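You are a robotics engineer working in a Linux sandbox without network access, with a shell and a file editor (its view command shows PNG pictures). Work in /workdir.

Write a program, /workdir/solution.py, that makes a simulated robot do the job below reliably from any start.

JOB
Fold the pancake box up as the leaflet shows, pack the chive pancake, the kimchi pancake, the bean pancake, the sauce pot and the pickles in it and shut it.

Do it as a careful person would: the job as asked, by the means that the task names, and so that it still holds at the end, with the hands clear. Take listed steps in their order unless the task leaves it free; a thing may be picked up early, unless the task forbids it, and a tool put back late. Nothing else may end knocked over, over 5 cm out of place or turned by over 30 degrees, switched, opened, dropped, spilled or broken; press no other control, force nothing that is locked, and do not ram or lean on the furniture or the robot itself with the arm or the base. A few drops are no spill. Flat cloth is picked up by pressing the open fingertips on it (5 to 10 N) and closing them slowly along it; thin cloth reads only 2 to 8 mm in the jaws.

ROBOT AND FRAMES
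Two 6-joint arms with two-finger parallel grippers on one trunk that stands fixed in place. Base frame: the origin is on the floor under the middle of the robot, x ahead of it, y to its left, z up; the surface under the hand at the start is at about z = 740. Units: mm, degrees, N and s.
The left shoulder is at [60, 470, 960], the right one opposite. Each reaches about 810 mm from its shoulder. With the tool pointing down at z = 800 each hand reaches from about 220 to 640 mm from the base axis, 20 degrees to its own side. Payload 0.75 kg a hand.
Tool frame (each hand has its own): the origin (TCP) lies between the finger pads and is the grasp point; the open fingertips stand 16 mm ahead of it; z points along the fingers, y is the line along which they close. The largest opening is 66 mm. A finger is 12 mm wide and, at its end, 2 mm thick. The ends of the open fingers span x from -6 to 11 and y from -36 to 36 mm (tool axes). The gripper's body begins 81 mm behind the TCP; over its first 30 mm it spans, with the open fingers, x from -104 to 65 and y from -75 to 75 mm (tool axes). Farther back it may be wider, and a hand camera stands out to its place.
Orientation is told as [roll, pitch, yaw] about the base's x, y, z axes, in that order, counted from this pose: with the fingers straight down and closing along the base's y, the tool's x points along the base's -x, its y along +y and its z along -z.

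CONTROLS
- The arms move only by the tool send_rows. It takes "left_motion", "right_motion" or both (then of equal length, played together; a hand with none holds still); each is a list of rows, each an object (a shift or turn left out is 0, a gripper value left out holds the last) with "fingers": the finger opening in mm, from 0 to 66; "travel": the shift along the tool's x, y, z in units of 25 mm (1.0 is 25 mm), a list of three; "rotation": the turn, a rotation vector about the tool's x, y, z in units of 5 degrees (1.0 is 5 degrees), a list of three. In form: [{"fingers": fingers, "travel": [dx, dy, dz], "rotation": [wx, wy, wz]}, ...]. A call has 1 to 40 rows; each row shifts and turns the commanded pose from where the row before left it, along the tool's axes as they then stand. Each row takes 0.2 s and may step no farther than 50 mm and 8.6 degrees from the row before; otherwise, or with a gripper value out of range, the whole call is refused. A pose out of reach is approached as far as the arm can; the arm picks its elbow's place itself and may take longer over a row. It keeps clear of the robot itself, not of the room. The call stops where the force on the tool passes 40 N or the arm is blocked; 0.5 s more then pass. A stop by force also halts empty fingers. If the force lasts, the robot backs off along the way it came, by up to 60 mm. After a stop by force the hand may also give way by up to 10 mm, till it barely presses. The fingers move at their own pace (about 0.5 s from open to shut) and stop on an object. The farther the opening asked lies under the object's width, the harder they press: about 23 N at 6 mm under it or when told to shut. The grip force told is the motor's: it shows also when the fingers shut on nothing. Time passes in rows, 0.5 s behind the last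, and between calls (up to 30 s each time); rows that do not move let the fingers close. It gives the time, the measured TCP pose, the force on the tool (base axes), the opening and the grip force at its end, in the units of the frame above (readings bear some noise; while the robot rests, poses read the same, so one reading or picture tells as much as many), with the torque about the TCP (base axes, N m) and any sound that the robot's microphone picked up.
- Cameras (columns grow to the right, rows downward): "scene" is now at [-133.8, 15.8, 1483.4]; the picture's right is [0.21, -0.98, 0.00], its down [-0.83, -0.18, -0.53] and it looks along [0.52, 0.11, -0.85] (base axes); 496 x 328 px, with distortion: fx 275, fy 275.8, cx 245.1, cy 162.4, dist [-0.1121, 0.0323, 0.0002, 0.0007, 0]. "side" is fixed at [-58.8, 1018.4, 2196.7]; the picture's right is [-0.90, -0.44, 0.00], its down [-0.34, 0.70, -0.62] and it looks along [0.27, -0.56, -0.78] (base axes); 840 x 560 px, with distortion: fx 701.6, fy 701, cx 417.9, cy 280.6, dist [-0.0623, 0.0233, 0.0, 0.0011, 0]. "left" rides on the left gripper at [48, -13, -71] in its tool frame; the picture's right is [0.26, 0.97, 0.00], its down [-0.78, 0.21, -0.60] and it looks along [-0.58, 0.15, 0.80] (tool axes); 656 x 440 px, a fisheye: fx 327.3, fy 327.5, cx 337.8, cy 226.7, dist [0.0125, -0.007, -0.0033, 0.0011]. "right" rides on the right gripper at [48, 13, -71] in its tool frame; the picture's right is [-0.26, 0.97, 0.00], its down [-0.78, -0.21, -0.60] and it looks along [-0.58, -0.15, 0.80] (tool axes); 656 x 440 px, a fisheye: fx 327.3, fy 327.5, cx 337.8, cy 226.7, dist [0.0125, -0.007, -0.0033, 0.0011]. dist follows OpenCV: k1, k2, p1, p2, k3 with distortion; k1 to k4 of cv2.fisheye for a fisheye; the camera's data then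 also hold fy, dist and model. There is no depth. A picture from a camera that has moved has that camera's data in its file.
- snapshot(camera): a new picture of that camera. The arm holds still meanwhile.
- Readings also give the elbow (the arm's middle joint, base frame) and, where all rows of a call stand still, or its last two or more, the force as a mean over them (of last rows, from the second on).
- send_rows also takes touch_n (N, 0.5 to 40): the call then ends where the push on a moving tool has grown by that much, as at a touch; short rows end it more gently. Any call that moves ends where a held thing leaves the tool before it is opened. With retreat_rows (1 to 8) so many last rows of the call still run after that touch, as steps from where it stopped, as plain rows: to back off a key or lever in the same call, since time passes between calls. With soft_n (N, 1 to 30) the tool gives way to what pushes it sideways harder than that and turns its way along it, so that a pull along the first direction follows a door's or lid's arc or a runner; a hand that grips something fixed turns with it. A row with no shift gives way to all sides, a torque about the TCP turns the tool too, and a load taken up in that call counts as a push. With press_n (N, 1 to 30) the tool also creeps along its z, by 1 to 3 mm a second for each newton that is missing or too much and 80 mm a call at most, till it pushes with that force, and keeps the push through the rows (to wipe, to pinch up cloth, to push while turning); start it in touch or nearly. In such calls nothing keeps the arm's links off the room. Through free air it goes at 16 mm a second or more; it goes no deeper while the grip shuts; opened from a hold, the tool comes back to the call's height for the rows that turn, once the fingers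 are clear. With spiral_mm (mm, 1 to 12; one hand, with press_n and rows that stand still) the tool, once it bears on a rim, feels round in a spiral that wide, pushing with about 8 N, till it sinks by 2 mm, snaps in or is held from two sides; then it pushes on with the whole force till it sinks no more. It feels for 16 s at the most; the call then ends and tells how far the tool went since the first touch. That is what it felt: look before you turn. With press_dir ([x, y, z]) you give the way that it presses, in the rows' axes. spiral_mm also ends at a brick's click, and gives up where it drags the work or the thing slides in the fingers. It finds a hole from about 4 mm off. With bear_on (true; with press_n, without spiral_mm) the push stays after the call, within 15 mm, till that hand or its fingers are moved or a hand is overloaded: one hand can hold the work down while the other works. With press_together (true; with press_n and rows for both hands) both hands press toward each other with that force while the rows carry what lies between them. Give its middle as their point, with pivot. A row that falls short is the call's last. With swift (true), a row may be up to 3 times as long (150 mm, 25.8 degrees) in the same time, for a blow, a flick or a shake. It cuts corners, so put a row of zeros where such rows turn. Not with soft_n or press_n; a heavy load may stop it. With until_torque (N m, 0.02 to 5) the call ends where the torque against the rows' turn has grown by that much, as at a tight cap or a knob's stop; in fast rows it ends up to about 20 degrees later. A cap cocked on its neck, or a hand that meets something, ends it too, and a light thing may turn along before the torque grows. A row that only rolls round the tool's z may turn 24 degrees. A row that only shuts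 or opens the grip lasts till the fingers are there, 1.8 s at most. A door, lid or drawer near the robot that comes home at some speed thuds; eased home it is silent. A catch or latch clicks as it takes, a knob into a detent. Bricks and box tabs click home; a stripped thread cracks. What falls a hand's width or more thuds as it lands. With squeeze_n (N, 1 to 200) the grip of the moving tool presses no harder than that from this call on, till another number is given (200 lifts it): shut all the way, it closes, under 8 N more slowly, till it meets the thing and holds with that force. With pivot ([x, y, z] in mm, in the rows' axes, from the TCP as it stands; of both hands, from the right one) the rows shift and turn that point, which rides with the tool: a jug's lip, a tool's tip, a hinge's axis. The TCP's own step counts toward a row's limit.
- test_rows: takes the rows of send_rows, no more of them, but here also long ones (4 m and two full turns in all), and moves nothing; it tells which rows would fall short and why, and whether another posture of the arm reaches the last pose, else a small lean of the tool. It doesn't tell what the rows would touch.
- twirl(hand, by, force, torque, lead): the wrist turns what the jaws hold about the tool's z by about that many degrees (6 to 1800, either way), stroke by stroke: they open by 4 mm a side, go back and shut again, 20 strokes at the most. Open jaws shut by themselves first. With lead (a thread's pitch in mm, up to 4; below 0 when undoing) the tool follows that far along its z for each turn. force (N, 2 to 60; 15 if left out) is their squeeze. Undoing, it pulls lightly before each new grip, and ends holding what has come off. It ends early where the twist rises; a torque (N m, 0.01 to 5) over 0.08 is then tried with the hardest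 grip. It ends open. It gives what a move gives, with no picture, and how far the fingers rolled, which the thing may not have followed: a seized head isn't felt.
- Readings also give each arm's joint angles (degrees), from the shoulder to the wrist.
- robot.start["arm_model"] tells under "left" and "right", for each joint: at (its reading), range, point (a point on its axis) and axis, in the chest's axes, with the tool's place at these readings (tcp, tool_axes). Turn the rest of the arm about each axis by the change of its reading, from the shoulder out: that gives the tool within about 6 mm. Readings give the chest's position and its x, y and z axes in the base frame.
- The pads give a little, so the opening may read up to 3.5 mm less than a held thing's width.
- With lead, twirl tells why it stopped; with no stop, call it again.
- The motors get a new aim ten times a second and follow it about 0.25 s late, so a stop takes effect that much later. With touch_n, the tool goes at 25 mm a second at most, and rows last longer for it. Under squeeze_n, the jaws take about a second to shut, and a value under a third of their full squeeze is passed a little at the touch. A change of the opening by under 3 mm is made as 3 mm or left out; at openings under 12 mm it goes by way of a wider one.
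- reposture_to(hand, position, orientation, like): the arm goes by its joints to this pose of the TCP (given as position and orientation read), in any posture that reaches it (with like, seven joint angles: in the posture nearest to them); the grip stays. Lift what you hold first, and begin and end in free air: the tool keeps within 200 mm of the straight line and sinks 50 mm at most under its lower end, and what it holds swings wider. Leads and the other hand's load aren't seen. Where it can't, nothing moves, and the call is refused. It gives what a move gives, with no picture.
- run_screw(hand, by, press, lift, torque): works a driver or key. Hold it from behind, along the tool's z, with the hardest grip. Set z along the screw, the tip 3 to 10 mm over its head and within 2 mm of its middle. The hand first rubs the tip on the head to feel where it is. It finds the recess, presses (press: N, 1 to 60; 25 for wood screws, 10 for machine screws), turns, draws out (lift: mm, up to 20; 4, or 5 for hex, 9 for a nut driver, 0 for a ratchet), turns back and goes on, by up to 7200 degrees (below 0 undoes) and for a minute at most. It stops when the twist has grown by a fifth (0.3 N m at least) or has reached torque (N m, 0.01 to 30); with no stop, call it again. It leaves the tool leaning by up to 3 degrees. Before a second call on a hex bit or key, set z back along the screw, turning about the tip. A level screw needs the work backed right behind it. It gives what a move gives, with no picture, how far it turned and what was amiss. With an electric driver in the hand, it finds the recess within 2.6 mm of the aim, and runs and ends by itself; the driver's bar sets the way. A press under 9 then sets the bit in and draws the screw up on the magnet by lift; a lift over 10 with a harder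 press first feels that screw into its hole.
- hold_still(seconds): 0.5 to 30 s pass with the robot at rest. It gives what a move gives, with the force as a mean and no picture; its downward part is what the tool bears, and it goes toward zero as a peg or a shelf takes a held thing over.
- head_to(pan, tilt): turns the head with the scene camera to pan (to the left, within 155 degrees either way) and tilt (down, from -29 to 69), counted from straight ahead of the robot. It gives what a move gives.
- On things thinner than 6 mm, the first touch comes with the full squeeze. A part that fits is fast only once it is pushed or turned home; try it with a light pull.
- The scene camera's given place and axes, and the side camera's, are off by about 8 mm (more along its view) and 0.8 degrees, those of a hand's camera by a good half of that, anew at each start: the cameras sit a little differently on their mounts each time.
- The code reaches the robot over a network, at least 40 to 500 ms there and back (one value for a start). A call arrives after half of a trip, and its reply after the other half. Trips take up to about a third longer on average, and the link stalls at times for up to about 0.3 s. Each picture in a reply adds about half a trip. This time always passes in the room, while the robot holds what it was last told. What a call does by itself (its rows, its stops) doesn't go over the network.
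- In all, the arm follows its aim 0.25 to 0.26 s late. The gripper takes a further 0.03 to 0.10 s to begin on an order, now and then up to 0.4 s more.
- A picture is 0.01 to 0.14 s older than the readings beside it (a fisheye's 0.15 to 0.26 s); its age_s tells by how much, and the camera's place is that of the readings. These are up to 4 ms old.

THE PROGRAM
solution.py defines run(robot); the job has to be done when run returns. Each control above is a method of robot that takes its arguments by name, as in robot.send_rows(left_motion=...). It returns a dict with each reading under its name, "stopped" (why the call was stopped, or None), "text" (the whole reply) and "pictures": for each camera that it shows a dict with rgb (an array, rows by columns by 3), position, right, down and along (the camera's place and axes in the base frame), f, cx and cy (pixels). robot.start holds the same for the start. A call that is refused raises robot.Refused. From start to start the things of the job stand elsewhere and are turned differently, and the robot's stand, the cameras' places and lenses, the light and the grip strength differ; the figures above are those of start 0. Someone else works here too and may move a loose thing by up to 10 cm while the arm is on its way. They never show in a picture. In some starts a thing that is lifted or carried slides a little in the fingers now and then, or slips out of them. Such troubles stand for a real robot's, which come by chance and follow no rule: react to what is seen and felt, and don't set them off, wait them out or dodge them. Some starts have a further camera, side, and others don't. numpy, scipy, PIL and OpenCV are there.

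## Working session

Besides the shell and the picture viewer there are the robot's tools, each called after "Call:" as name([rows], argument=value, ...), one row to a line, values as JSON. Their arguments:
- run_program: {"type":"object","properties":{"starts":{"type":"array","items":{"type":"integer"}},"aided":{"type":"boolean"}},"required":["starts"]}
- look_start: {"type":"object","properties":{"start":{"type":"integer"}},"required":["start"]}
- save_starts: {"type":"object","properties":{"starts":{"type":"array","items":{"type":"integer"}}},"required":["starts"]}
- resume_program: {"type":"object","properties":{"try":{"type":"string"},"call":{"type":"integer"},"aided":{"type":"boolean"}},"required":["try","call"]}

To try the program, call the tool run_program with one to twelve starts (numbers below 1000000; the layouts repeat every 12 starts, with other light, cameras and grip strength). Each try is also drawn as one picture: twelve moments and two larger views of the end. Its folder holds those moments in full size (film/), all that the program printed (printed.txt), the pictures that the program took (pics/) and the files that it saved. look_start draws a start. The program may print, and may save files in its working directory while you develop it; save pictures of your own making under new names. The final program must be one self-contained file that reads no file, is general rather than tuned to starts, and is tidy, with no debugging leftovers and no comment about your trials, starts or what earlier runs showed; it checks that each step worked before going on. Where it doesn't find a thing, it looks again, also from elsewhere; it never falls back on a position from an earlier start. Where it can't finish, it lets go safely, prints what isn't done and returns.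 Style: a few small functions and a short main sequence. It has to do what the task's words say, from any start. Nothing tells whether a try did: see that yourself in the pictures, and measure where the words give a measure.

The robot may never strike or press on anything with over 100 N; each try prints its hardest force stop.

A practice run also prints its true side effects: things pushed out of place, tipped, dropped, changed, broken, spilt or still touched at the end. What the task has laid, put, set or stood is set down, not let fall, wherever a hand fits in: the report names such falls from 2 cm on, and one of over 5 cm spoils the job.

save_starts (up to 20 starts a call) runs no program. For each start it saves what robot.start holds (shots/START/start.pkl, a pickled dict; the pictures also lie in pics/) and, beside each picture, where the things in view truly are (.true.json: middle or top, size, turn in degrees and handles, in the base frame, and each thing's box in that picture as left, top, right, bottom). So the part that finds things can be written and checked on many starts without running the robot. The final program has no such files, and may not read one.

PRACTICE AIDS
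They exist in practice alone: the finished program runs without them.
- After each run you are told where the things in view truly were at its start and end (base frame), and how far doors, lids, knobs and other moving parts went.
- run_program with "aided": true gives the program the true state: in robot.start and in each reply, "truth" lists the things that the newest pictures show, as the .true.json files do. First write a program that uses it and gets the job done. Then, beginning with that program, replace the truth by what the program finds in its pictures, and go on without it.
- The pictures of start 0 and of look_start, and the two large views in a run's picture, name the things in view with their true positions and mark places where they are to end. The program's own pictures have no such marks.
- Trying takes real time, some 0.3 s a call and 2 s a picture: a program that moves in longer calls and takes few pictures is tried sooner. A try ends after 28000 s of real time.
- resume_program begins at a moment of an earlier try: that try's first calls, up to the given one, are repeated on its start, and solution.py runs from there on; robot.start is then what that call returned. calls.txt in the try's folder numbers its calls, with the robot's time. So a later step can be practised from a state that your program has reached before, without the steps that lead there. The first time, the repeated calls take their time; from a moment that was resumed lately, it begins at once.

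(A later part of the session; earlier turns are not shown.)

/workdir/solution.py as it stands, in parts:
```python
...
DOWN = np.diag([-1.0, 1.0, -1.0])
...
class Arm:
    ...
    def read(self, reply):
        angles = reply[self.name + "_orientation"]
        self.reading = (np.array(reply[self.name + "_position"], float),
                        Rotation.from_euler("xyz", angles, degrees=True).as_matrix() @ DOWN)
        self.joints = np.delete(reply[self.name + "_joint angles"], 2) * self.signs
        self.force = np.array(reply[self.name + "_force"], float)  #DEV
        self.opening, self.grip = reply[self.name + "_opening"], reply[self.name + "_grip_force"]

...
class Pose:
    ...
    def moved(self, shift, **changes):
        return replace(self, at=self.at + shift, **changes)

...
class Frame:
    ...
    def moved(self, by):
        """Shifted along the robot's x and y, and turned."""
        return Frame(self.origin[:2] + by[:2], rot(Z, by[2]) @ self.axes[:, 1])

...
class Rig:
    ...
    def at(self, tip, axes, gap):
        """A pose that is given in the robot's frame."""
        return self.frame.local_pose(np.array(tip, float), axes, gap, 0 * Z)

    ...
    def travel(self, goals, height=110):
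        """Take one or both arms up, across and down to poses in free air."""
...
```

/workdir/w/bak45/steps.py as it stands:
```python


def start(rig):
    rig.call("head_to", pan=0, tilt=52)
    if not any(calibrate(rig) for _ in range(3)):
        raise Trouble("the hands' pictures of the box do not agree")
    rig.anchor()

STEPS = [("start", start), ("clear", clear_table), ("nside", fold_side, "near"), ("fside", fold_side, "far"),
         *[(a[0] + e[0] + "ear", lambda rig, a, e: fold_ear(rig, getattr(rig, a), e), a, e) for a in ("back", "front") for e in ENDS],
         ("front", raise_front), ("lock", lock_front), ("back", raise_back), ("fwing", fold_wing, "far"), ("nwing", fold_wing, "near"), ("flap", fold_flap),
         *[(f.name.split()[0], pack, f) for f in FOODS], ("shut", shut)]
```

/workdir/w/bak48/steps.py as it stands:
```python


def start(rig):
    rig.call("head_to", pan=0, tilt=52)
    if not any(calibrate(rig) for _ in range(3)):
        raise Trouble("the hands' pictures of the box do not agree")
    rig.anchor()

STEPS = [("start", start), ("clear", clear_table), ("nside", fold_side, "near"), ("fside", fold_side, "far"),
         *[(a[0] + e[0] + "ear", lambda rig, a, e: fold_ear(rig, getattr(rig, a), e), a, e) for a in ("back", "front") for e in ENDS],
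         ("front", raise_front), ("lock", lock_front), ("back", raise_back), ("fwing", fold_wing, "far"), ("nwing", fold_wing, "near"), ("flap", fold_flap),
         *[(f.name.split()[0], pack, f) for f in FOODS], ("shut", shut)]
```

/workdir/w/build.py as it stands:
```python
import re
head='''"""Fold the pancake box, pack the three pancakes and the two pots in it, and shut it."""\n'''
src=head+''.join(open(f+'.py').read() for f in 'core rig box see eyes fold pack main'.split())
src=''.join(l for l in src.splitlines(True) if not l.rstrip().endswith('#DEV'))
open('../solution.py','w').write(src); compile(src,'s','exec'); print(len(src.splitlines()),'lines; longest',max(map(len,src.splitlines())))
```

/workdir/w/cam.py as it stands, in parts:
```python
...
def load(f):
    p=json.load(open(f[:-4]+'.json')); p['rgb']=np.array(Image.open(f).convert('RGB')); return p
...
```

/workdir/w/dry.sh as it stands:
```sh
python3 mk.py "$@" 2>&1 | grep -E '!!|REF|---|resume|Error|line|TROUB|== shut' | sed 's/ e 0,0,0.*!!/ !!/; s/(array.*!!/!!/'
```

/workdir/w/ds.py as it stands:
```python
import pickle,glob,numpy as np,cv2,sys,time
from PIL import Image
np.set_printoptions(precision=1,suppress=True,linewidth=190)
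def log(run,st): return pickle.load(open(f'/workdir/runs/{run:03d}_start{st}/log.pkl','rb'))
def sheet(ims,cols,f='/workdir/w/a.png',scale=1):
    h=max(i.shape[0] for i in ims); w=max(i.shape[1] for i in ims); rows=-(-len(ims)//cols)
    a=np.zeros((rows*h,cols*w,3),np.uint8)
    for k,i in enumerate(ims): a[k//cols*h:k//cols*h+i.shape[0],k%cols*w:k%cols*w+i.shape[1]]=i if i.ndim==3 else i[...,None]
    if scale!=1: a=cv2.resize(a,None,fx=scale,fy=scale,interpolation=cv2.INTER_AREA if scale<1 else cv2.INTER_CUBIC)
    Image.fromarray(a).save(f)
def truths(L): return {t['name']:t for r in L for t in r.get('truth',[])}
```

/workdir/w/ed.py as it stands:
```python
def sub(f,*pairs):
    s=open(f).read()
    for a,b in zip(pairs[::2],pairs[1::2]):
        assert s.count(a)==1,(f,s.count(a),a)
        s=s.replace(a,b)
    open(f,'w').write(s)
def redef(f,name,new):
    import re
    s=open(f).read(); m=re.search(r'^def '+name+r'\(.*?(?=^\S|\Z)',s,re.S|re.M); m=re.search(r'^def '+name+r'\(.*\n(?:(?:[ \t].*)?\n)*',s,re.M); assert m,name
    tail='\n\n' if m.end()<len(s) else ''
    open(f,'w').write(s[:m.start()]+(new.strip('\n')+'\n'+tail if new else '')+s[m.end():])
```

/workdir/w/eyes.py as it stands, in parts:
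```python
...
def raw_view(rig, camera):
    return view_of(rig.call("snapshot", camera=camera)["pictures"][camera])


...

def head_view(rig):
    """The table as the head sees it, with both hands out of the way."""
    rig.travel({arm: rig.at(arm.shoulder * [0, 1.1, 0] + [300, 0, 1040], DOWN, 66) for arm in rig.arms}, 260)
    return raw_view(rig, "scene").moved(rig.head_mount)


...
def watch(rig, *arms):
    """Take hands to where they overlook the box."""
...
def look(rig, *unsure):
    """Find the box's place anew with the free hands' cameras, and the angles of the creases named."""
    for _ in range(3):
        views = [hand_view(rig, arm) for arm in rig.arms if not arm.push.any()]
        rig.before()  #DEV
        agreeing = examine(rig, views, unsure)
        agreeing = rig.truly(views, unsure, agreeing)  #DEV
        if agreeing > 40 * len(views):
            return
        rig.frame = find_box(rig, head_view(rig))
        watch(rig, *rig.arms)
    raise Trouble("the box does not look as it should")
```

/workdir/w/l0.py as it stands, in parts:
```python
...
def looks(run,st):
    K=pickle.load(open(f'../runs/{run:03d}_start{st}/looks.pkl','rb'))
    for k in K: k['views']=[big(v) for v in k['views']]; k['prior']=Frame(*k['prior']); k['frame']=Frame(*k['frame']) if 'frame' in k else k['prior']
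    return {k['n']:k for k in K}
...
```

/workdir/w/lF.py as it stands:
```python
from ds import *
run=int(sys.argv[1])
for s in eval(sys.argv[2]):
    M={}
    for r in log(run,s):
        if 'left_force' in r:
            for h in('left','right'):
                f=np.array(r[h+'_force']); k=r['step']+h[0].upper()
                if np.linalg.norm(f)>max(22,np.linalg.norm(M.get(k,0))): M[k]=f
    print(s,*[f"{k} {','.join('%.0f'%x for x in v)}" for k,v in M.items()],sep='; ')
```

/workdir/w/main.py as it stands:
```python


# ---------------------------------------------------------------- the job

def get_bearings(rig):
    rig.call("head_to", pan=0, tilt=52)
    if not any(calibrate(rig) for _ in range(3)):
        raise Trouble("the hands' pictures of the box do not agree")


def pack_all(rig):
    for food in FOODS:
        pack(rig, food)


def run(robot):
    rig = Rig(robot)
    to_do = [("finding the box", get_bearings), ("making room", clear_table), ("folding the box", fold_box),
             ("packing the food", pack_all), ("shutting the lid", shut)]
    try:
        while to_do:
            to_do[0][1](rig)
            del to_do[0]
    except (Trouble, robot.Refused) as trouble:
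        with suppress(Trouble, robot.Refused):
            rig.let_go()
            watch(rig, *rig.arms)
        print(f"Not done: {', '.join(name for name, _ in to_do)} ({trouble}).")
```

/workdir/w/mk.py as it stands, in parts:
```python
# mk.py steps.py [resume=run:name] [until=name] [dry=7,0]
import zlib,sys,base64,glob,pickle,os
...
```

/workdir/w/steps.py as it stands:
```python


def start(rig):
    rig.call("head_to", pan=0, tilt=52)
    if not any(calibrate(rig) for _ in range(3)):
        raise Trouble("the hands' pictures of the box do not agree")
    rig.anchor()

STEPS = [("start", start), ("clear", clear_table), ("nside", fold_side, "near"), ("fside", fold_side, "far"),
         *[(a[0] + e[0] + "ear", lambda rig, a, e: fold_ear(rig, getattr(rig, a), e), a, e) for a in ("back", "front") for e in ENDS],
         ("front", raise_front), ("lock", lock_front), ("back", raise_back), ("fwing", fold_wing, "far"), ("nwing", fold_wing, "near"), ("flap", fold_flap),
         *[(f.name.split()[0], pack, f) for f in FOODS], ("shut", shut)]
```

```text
truly, at the start (base frame, mm): pancake box middle [436.0, -33.0, 741.0], turned -178.0 degrees; chive pancake middle [446.0, 453.0, 748.0], turned 38.0 degrees; pancake box inside top [436.0, -35.0, 743.0], turned -178.0 degrees; kimchi pancake middle [381.0, 316.0, 748.0], turned -70.0 degrees; bean pancake middle [661.0, 312.0, 748.0], turned -113.0 degrees; sauce pot middle [382.0, -463.0, 752.0], turned 18.0 degrees; pickles middle [627.0, -411.0, 752.0], turned -41.0 degrees; pancake box right front ear middle [308.0, 86.0, 741.0], turned to -0.0 degrees (shut 90.0, open 0.0); pancake box wall top middle [432.0, 115.0, 741.0], turned to -0.0 degrees (shut 90.0, open 0.0); pancake box inner wall middle [432.0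, 142.0, 741.0], turned to 0.0 degrees (shut 90.0, open 0.0); pancake box front wall middle [433.0, 88.0, 741.0], turned to -0.0 degrees (shut 90.0, open 0.0); pancake box right side middle [311.0, -36.0, 741.0], turned to 0.0 degrees (shut 90.0, open 0.0); pancake box right back ear middle [314.0, -157.0, 741.0], turned to 0.0 degrees (shut 90.0, open 0.0); pancake box left front ear middle [558.0, 93.0, 741.0], turned to -0.0 degrees (shut 90.0, open 0.0); pancake box back wall middle [440.0, -154.0, 741.0], turned to -0.0 degrees (shut 90.0, open 0.0); pancake box right lid wing middle [327.0, -276.0, 741.0], turned to 0.0 degrees (shut 90.0, open 0.0)
truly, at the end (base frame, mm): pancake box middle [393.0, 1.0, 741.0], turned -178.0 degrees; chive pancake middle [441.0, 33.0, 751.0], turned -89.0 degrees; pancake box inside top [393.0, 0.0, 743.0], turned -178.0 degrees; kimchi pancake middle [348.0, 31.0, 751.0], turned -89.0 degrees; bean pancake middle [398.0, -46.0, 751.0], turned 174.0 degrees; sauce pot middle [455.0, -41.0, 755.0], turned 68.0 degrees; pickles middle [338.0, -47.0, 755.0], turned 80.0 degrees; pancake box back wall middle [396.0, -96.0, 766.0], turned to 87.4 degrees (shut 90.0, open 0.0); pancake box left back ear middle [470.0, -90.0, 765.0], turned to 89.5 degrees (shut 90.0, open 0.0); pancake box right back ear middle [321.0, -94.0, 765.0], turned to 89.4 degrees (shut 90.0, open 0.0); pancake box wall top middle [391.0, 95.0, 789.0], turned to 91.4 degrees (shut 90.0, open 0.0); pancake box front wall middle [391.0, 98.0, 766.0], turned to 89.4 degrees (shut 90.0, open 0.0); pancake box lid middle [393.0, -6.0, 788.0], turned to 93.4 degrees (shut 90.0, open 0.0); pancake box inner wall middle [391.0, 91.0, 766.0], turned to 87.8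 degrees (shut 90.0, open 0.0); pancake box lid flap middle [391.0, 86.0, 767.0], turned to 86.2 degrees (shut 90.0, open 0.0); pancake box right front ear middle [319.0, 93.0, 765.0], turned to 89.6 degrees (shut 90.0, open 0.0)
truly, parts that move: pancake box right front ear turns from 90 (shut) to 0 (open) degrees: -0 at the start, -71.4 to 141.9 on the way, 89.6 at the end; pancake box wall top turns from 90 (shut) to 0 (open) degrees: -0 at the start, -0 to 97.6 on the way, 91.4 at the end; pancake box inner wall turns from 90 (shut) to 0 (open) degrees: 0 at the start, 0 to 109.3 on the way, 87.8 at the end; pancake box front wall turns from 90 (shut) to 0 (open) degrees: -0 at the start, -0 to 90 on the way, 89.4 at the end; pancake box right side turns from 90 (shut) to 0 (open) degrees: 0 at the start, 0 to 158.6 on the way, 90.2 at the end; pancake box right back ear turns from 90 (shut) to 0 (open) degrees: 0 at the start, -71.4 to 159.4 on the way, 89.4 at the end; pancake box left front ear turns from 90 (shut) to 0 (open) degrees: -0 at the start, -69.1 to 151.1 on the way, 89.6 at the end; pancake box back wall turns from 90 (shut) to 0 (open) degrees: -0 at the start, -0 to 90.5 on the way, 87.4 at the end

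start 154: the program ran to its end; ended at 1532 s after 615 calls; force stops 0; side effects: none; picture: runs/061_start154/film.png
truly, at the start (base frame, mm): pancake box middle [453.0, -8.0, 741.0], turned 16.0 degrees; chive pancake middle [312.0, 405.0, 748.0], turned -102.0 degrees; pancake box inside top [452.0, -6.0, 743.0], turned 16.0 degrees; kimchi pancake middle [444.0, 514.0, 748.0], turned 45.0 degrees; bean pancake middle [661.0, 292.0, 748.0], turned -160.0 degrees; sauce pot middle [323.0, -331.0, 752.0], turned 71.0 degrees; pickles middle [537.0, -418.0, 752.0], turned 75.0 degrees; pancake box left front ear middle [365.0, -160.0, 741.0], turned to -0.0 degrees (shut 90.0, open 0.0); pancake box left side middle [332.0, -42.0, 741.0], turned to 0.0 degrees (shut 90.0, open 0.0); pancake box front wall middle [485.0, -124.0, 741.0], turned to -0.0 degrees (shut 90.0, open 0.0); pancake box wall top middle [493.0, -150.0, 741.0], turned to -0.0 degrees (shut 90.0, open 0.0); pancake box inner wall middle [500.0, -176.0, 741.0], turned to 0.0 degrees (shut 90.0, open 0.0); pancake box left back ear middle [299.0, 74.0, 741.0], turned to 0.0 degrees (shut 90.0, open 0.0); pancake box lid middle [389.0, 220.0, 741.0], turned to 0.0 degrees (shut 90.0, open 0.0); pancake box left lid wing middle [276.0, 191.0, 741.0], turned to 0.0 degrees (shut 90.0, open 0.0); pancake box back wall middle [420.0, 108.0, 741.0], turned to -0.0 degrees (shut 90.0, open 0.0)
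truly, at the end (base frame, mm): pancake box middle [403.0, 0.0, 741.0], turned 1.0 degrees; chive pancake middle [447.0, 32.0, 751.0], turned -89.0 degrees; pancake box inside top [403.0, 2.0, 743.0], turned 1.0 degrees; kimchi pancake middle [356.0, 31.0, 751.0], turned -89.0 degrees; bean pancake middle [401.0, -47.0, 751.0], turned 131.0 degrees; sauce pot middle [463.0, -42.0, 755.0], turned 94.0 degrees; pickles middle [345.0, -45.0, 755.0], turned -164.0 degrees; pancake box back wall middle [401.0, 98.0, 766.0], turned to 87.4 degrees (shut 90.0, open 0.0); pancake box left back ear middle [327.0, 92.0, 766.0], turned to 89.4 degrees (shut 90.0, open 0.0); pancake box right back ear middle [476.0, 95.0, 766.0], turned to 89.4 degrees (shut 90.0, open 0.0); pancake box wall top middle [404.0, -94.0, 789.0], turned to 91.1 degrees (shut 90.0, open 0.0); pancake box lid flap middle [404.0, -85.0, 769.0], turned to 86.8 degrees (shut 90.0, open 0.0); pancake box front wall middle [404.0, -97.0, 766.0], turned to 89.4 degrees (shut 90.0, open 0.0); pancake box lid middle [403.0, 7.0, 789.0], turned to 92.8 degrees (shut 90.0, open 0.0); pancake box inner wall middle [404.0, -90.0, 766.0], turned to 88.0 degrees (shut 90.0, open 0.0); pancake box left front ear middle [332.0, -94.0, 766.0], turned to 89.6 degrees (shut 90.0, open 0.0)
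truly, parts that move: pancake box left front ear turns from 90 (shut) to 0 (open) degrees: -0 at the start, -42.8 to 146.5 on the way, 89.6 at the end; pancake box left side turns from 90 (shut) to 0 (open) degrees: 0 at the start, 0 to 150.3 on the way, 89.7 at the end; pancake box front wall turns from 90 (shut) to 0 (open) degrees: -0 at the start, -0 to 89.9 on the way, 89.4 at the end; pancake box wall top turns from 90 (shut) to 0 (open) degrees: -0 at the start, -0 to 97.7 on the way, 91.1 at the end; pancake box inner wall turns from 90 (shut) to 0 (open) degrees: 0 at the start, 0 to 109.2 on the way, 88 at the end; pancake box left back ear turns from 90 (shut) to 0 (open) degrees: 0 at the start, -42.7 to 161.4 on the way, 89.4 at the end; pancake box lid turns from 90 (shut) to 0 (open) degrees: 0 at the start, 0 to 92.8 on the way, 92.8 at the end; pancake box left lid wing turns from 90 (shut) to 0 (open) degrees: 0 at the start, 0 to 168.9 on the way, 99 at the end

start 155: the program ran to its end; ended at 1686 s after 667 calls; force stops 0; side effects: none; picture: runs/061_start155/film.png
truly, at the start (base frame, mm): pancake box middle [420.0, 123.0, 741.0], turned 157.0 degrees; chive pancake middle [607.0, 339.0, 748.0], turned -64.0 degrees; pancake box inside top [419.0, 121.0, 743.0], turned 157.0 degrees; kimchi pancake middle [329.0, 409.0, 748.0], turned 156.0 degrees; bean pancake middle [408.0, 524.0, 748.0], turned 130.0 degrees; sauce pot middle [317.0, -290.0, 752.0], turned -12.0 degrees; pickles middle [447.0, -356.0, 752.0], turned -110.0 degrees; pancake box lid middle [329.0, -95.0, 741.0], turned to 0.0 degrees (shut 90.0, open 0.0); pancake box back wall middle [373.0, 11.0, 741.0], turned to -0.0 degrees (shut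 90.0, open 0.0); pancake box right front ear middle [351.0, 284.0, 741.0], turned to -0.0 degrees (shut 90.0, open 0.0); pancake box right lid wing middle [221.0, -54.0, 741.0], turned to 0.0 degrees (shut 90.0, open 0.0); pancake box left lid wing middle [435.0, -143.0, 741.0], turned to 0.0 degrees (shut 90.0, open 0.0); pancake box right side middle [304.0, 171.0, 741.0], turned to 0.0 degrees (shut 90.0, open 0.0); pancake box right back ear middle [258.0, 60.0, 741.0], turned to 0.0 degrees (shut 90.0, open 0.0); pancake box left back ear middle [490.0, -36.0, 741.0], turned to 0.0 degrees (shut 90.0, open 0.0); pancake box front wall middle [466.0, 234.0, 741.0], turned to -0.0 degrees (shut 90.0, open 0.0)
truly, at the end (base frame, mm): pancake box middle [393.0, -4.0, 741.0], turned 179.0 degrees; chive pancake middle [441.0, 28.0, 751.0], turned -91.0 degrees; pancake box inside top [393.0, -6.0, 743.0], turned 179.0 degrees; kimchi pancake middle [350.0, 24.0, 751.0], turned 88.0 degrees; bean pancake middle [391.0, -50.0, 751.0], turned 26.0 degrees; sauce pot middle [451.0, -55.0, 755.0], turned 6.0 degrees; pickles middle [334.0, -51.0, 755.0], turned -2.0 degrees; pancake box back wall middle [391.0, -102.0, 766.0], turned to 87.4 degrees (shut 90.0, open 0.0); pancake box right back ear middle [316.0, -96.0, 765.0], turned to 89.4 degrees (shut 90.0, open 0.0); pancake box left back ear middle [465.0, -99.0, 765.0], turned to 89.5 degrees (shut 90.0, open 0.0); pancake box wall top middle [395.0, 89.0, 789.0], turned to 90.7 degrees (shut 90.0, open 0.0); pancake box lid flap middle [395.0, 81.0, 769.0], turned to 86.9 degrees (shut 90.0, open 0.0); pancake box front wall middle [395.0, 93.0, 766.0], turned to 89.4 degrees (shut 90.0, open 0.0); pancake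 box lid middle [393.0, -11.0, 789.0], turned to 92.7 degrees (shut 90.0, open 0.0); pancake box inner wall middle [395.0, 86.0, 766.0], turned to 88.4 degrees (shut 90.0, open 0.0); pancake box right front ear middle [323.0, 91.0, 765.0], turned to 89.6 degrees (shut 90.0, open 0.0)
truly, parts that move: pancake box lid turns from 90 (shut) to 0 (open) degrees: 0 at the start, 0 to 92.7 on the way, 92.7 at the end; pancake box back wall turns from 90 (shut) to 0 (open) degrees: -0 at the start, -0 to 90.6 on the way, 87.4 at the end; pancake box right front ear turns from 90 (shut) to 0 (open) degrees: -0 at the start, -67.4 to 144 on the way, 89.6 at the end; pancake box right lid wing turns from 90 (shut) to 0 (open) degrees: 0 at the start, 0 to 160.8 on the way, 94 at the end; pancake box left lid wing turns from 90 (shut) to 0 (open) degrees: 0 at the start, -0.6 to 164.8 on the way, 97 at the end; pancake box right side turns from 90 (shut) to 0 (open) degrees: 0 at the start, 0 to 157.4 on the way, 90.1 at the end; pancake box right back ear turns from 90 (shut) to 0 (open) degrees: 0 at the start, -67.4 to 167.6 on the way, 89.4 at the end; pancake box left back ear turns from 90 (shut) to 0 (open) degrees: 0 at the start, -67.4 to 169.4 on the way, 89.5 at the end
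```

```bash
cd /workdir/w; for s in $(seq 144 155); do f=../runs/061_start$s/notes.txt; echo "$s: $(grep -cE 'WRONG' $f)W $(grep -c ' in e' $f)in $(grep -c 'unprop' $f)ear $(grep -c 'arc e' $f)arc $(grep -c ' over e' $f)over $(grep -c 'squeeze e' $f)sq $(grep -c 'twist e' $f)tw $(grep -cE 'grip [0-9]' $f)grips $(grep -c click $f)clk $(grep -c thud $f)thud | $(grep -E 'lid=' $f | tail -2 | sed -E 's/ box.*//; s/[a-z]+ [a-z]+ ear=[0-9/-]+//g; s/^[0-9]+ //' | tr '\n' ' ') $(grep TROUBLE $f)"; done; python3 lF.py 61 144:156 | cut -c1-150; cat ../runs/061_start1*/printed.txt | head
```

```text
144: 0W 6in 4ear 2arc 1over 2sq 3tw 7grips 1clk 0thud | look[145] back=89 lid=94/93 look[132] back=88/87 lid=94/93  
145: 0W 7in 4ear 2arc 1over 2sq 3tw 7grips 1clk 0thud | look[163] back=88 lid=90/93 look[123] back=88/87 lid=92/93  
146: 1W 6in 4ear 2arc 1over 3sq 3tw 6grips 1clk 0thud | look[161] back=89 lid=94/93 look[123] back=89/87 lid=94/93  
147: 0W 7in 4ear 2arc 1over 2sq 3tw 6grips 1clk 0thud | look[163] back=88 lid=94/93 look[149] back=88/87 lid=94/93  
148: 1W 6in 4ear 2arc 1over 2sq 3tw 7grips 1clk 0thud | look[144] back=87 lid=90/94 look[147] back=86/88 lid=92/94  
149: 1W 6in 4ear 2arc 1over 2sq 3tw 6grips 1clk 0thud | look[177] back=89 lid=90/93 look[150] back=89/87 lid=90/93  
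150: 1W 6in 4ear 2arc 1over 2sq 3tw 7grips 1clk 0thud | look[164] back=89 lid=90/93 look[127] back=88/87 lid=92/93  
151: 1W 6in 4ear 2arc 1over 2sq 3tw 8grips 1clk 0thud | look[180] back=88 lid=94/93 look[151] back=88/87 lid=94/93  
152: 1W 6in 4ear 2arc 1over 2sq 3tw 5grips 1clk 0thud | look[127] back=88 lid=90/93 look[123] back=88/87 lid=92/93  
153: 1W 7in 4ear 2arc 1over 2sq 3tw 6grips 1clk 0thud | look[149] back=88 lid=90/93 look[139] back=88/87 lid=92/93  
154: 1W 6in 4ear 2arc 1over 2sq 3tw 7grips 1clk 0thud | look[163] back=88 lid=90/93 look[139] back=89/87 lid=91/93  
155: 1W 8in 4ear 2arc 1over 2sq 3tw 7grips 1clk 0thud | look[168] back=88 lid=94/93 look[120] back=88/87 lid=94/93  Traceback (most recent call last):
  File "/workdir/w/lF.py", line 3, in <module>
    for s in eval(sys.argv[2]):
             ~~~~^^^^^^^^^^^^^
  File "<string>", line 1
    144:156
       ^
SyntaxError: invalid syntax
```

View /workdir/runs/061_start144/film.png

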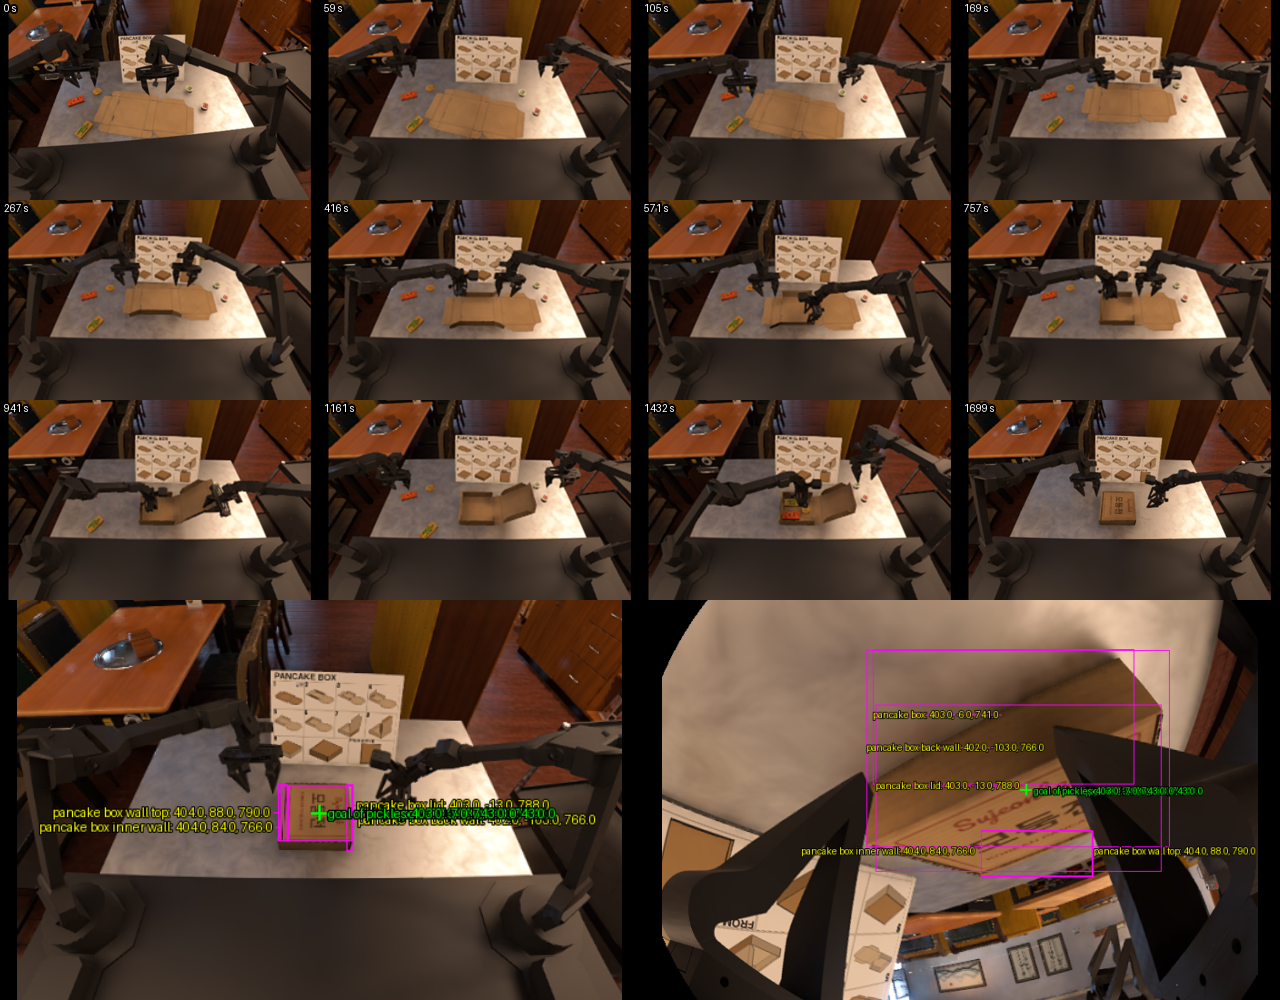

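```bash
cd /workdir/w && for s in $(seq 144 155); do grep -B1 WRONG ../runs/061_start$s/notes.txt | sed -E 's/ box.*//; s/[a-z]+ [a-z]+ ear=[0-9/-]+//g' | tr '\n' ' ' | cut -c1-100; echo; done | grep .; python3 lF.py 61 "range(144,156)" | cut -c1-130; ls *.png ../*.png 2>/dev/null
```

```text
97 look[150] near side=20/8   WRONG near side 
120 look[172] near side=20/11   WRONG near side 
95 look[154] near side=19/12   WRONG near side 
108 look[164] near side=20/13   WRONG near side 
139 look[137] near side=18/9   WRONG near side 
66 look[150] near side=20/6   WRONG near side 
356 look[107]  far wing=95   WRONG frame 
115 look[147] near side=18/9   WRONG near side 
130 look[150] near side=21/28   WRONG near side 
144; nsideL -0,4,25; fsideR 1,1,22; fsideL -13,7,26; bfearR 2,0,26; bfearL -10,7,18; bnearL -9,9,24; ffearR -7,-9,22; fnearR -9,-9
145; nsideL -2,5,28; nsideR -16,-16,22; fsideL -11,6,28; bfearL -4,5,25; bnearL -9,9,22; fnearR -8,-9,21; frontR 2,1,28; lockR 1,1
146; nsideL 4,0,25; fsideL -12,5,23; bfearL -5,6,24; bnearL -9,10,23; ffearR -8,-8,22; fnearR -8,-10,27; frontR -2,-6,23; lockR 1,
147; nsideL 11,-3,22; nsideR -13,-12,21; fsideL -11,4,25; bfearL -11,8,18; bnearL -9,10,24; fnearR -10,-12,24; frontR -6,-10,24; l
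148; nsideL -1,3,26; nsideR -9,-8,19; fsideL -10,4,25; bfearL -5,6,25; bnearL -10,11,25; fnearR -8,-9,22; frontR -5,-10,24; lockR 
149; nsideL 1,-1,26; nsideR -12,-9,21; fsideL -11,7,24; bfearL -5,4,23; bnearL -10,11,23; ffearR -2,-3,22; fnearR -10,-12,26; fron
150; nsideR -12,-10,19; nsideL -1,2,25; fsideR 2,-1,22; fsideL -11,5,28; bfearR -13,-5,22; bnearL -8,8,24; ffearR -5,-4,22; fnearR
151; nsideL -12,7,20; nsideR 1,-2,26; fsideR -14,-7,26; bfearL -12,4,22; bnearR -9,-10,24; ffearL -7,7,22; fnearL -9,10,23; frontL
152; nsideR -11,-6,19; nsideL -3,4,27; fsideL -9,4,26; bfearR -13,-5,20; bnearL -8,8,22; fnearR -8,-8,24; frontR -3,-5,24; lockR -
153; nsideL 0,1,24; nsideR -14,-14,22; fsideL -11,5,23; bfearL -6,5,21; bnearL -9,10,22; ffearR -4,-4,21; fnearR -10,-11,23; front
154; nsideR -5,-8,21; fsideR -11,-7,26; bfearR -8,-6,25; bfearL -13,6,18; bnearR -8,-8,24; ffearL -9,8,23; fnearL -11,11,24; front
155; nsideL 12,-4,22; nsideR -13,-15,20; fsideL -14,6,26; bfearL -7,6,24; bnearL -11,12,25; fnearR -11,-12,27; frontR 2,0,26; lock
a.png
all.png
b.png
```

```bash
cd /workdir/w && export OMP_NUM_THREADS=1 && python3 - <<'E'
from ds import *
for run,R in((53,range(133,144)),(61,range(144,156))):
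  for st in R:
    K=pickle.load(open(f'../runs/{run:03d}_start{st}/looks.pkl','rb'))
    print(st,*[f"{u[0]}{k['got'][1][u]:.0f}/{k['seen'].get(u,-9):.0f}" for k in K for u in k['unsure'] if u.endswith('side')],'|',*[f"{u[0]}{k['got'][1][u]:.0f}" for k in K for u in k['unsure'] if u.endswith(('wing','flap'))])
E
grep -E " in e| lift e|near side=" ../runs/061_start155/notes.txt | cut -c1-60 | head -12; grep -A1 "^356" ../runs/061_start153/notes.txt | cut -c1-100
```

```text
133 n-2/0 n10/12 n91/89 f10/10 f94/94 | f68 f98 n69 n96 f59
134 n3/5 n20/25 n92/92 f10/10 f94/94 | f70 f98 n68 n106 f59
135 n10/9 n91/90 f8/9 f94/93 | f68 f93 n69 n100 f58
136 n13/13 n91/91 f12/12 f94/94 | f70 f97 n69 n94 f59 f57
137 n-3/0 n17/7 n28/45 n93/92 f12/12 f93/94 | f69 f97 n67 n95 f59
138 n10/10 n90/89 f12/12 f95/93 | f69 f96 n68 n97 f60
139 n18/9 n90/89 f12/12 f94/94 | f69 f83 f102 n68 n97 f59 f60
140 n9/9 n92/92 f10/9 f93/93 | f70 f88 n67 n94 f59
141 n18/8 n90/90 f14/12 f94/94 | f69 f98 n69 n97 f59
142 n18/13 n13/-9 n92/91 f13/13 f94/94 |
143 n3/2 n9/15 n93/93 f10/9 f93/93 | f69 f93 n67 n94 f59 f63
144 n8/7 n90/89 f13/12 f94/93 | f68 f97 n68 n91 f58 f58
145 n1/5 n21/24 n93/92 f11/11 f94/94 | f69 f95 n67 n91 f60 f62
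146 n20/8 n91/91 f10/10 f94/93 | f68 f99 n68 n84 n100 f60 f62
147 n7/9 n18/23 n92/92 f13/13 f94/94 | f70 f98 n68 n87 f59 f59
148 n20/11 n92/91 f10/10 f94/93 | f69 f97 n67 n95 f60 f57
149 n19/12 n93/92 f15/14 f94/94 | f70 f93 n68 n90 f59 f61
150 n20/13 n91/91 f11/12 f94/93 | f69 f96 n68 n89 f59 f61
151 n18/9 n88/88 f11/11 f94/94 | f69 f97 n68 n94 f58 f60
152 n20/6 n89/88 f15/14 f93/94 | f67 f96 n68 n88 f59 f58
153 n3/4 n21/20 n93/92 f11/10 f93/93 | f69 f95 n68 n94 f61 f63
154 n18/9 n89/88 f10/11 f94/93 | f70 f99 n69 n102 f58 f62
155 n6/10 n21/28 n93/92 f0/0 f11/10 f94/93 | f70 f97 n68 n94 f62 f62
114 in e 1,2,1 P 16,0,-2 F -11,-1,1 g66
115 lift e -2,3,-4 P 16,0,-2 F -10,-5,-3 g66 box 2,-1,-1,0
119 look[140] near side=6/10
125 in e 3,2,1 P 17,0,-2 F -10,-4,0 g66
126 lift e 18,9,1 P 17,0,-3 F -1,-10,-5 g66
130 look[150] near side=21/28
142 look[140] near side=93/92 near front ear=-22/-36 near ba
173 in e 2,3,1 P -16,0,-2 F 7,4,7 g66
174 lift e -46,-22,-13 P -16,0,-2 F -11,8,3 g66
184 in e 1,3,1 P -17,0,-2 F 12,2,4 g66
185 lift e 2,5,-1 P -17,0,-3 F 7,6,6 g66
305 in e 3,-1,1 P 0,9,-2 F 4,-7,2 g66
356 look[107] far back ear=90/97 far wing=95 box -4,-5,0,0
  WRONG frame
356 == fwing t=841 box -4,-5,0,0
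363 grip e 1,-1,1 P 0,0,0 F 4,-1,0 g2 box -4,-5,0,0
```

```bash
cd /workdir/w && export OMP_NUM_THREADS=1 && python3 - <<'E'
from ed import *
redef('eyes.py','head_view','''def stand_clear(rig):
    """Take both hands up and to the sides."""
    rig.travel({arm: rig.at(arm.shoulder * [0, 1.1, 0] + [300, 0, 1040], DOWN, 66) for arm in rig.arms}, 260)


def head_view(rig):
    stand_clear(rig)
    return raw_view(rig, "scene").moved(rig.head_mount)
''')
sub('main.py','("shutting the lid", shut)]','("shutting the lid", shut), ("taking the hands away", stand_clear)]','            watch(rig, *rig.arms)\n','            stand_clear(rig)\n')
sub('steps.py','("shut", shut)]','("shut", shut), ("away", stand_clear)]')
E
python3 build.py; cd ..; grep -nE "say|DEV|truth|truly|pickle|open\(|print" solution.py; grep -n "#" solution.py | cut -c1-120; python3 -m pyflakes solution.py 2>&1 | head; python3 - <<'E'
import ast,re
s=open('/workdir/solution.py').read(); t=ast.parse(s)
F=[n for n in ast.walk(t) if isinstance(n,ast.FunctionDef)]
print(len(F),sorted(((n.end_lineno-n.lineno+1,n.name) for n in F),reverse=True)[:8])
print('unused',[n.name for n in F if len(re.findall(r'\b'+n.name+r'\b',s))<2],[x.id for n in t.body if isinstance(n,ast.Assign) for x in ast.walk(n.targets[0]) if isinstance(x,ast.Name) and len(re.findall(r'\b'+x.id+r'\b',s))<2])
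E
```

```text
1548 lines; longest 134
652:         Food("pickles", 51, 51, 25, ("greenish",), (34, 26))]
1548:        print(f"Not done: {', '.join(name for name, _ in to_do)} ({trouble}).")
10:# ---------------------------------------------------------------- geometry
51:# ---------------------------------------------------------------- arms
55:GIVE = np.array([0.6, 0.216, 0.25, 1.5, 0.6, 2.0])  # degrees a joint yields per N m
162:# ---------------------------------------------------------------- motion in the box's frame
395:# ---------------------------------------------------------------- the box
438:# ---------------------------------------------------------------- pictures
706:# ---------------------------------------------------------------- looking
852:# ---------------------------------------------------------------- holding and moving the box
917:# ---------------------------------------------------------------- folding
1247:# ---------------------------------------------------------------- the food
1446:# ---------------------------------------------------------------- shutting
1523:# ---------------------------------------------------------------- the job
python3.13: No module named pyflakes
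168 [(27, 'calibrate'), (26, 'fold_side'), (23, 'place'), (23, 'lock_front'), (23, 'fold_ear'), (22, 'blank'), (21, 'sweep'), (21, 'play')]
unused ['run'] []
```

```bash
cd /workdir/w && export OMP_NUM_THREADS=1 && sh dry.sh steps.py dry=0,7 | grep -E "away|shut|REF|Err|---"; python3 build.py; cp ../solution.py bak60/final_v1.py
```

```text
--- start 0
375 at140 !! shut Bcard:1
382 fork !! shut hands:20
384 push !! shut hands:24
391 look !! shut Freach:3
393 == shut t=1756
--- start 7
395 at140 !! shut Bcard:1
402 fork !! shut hands:20
404 push !! shut hands:24
411 look !! shut Freach:3
413 == shut t=1834
1548 lines; longest 134
```

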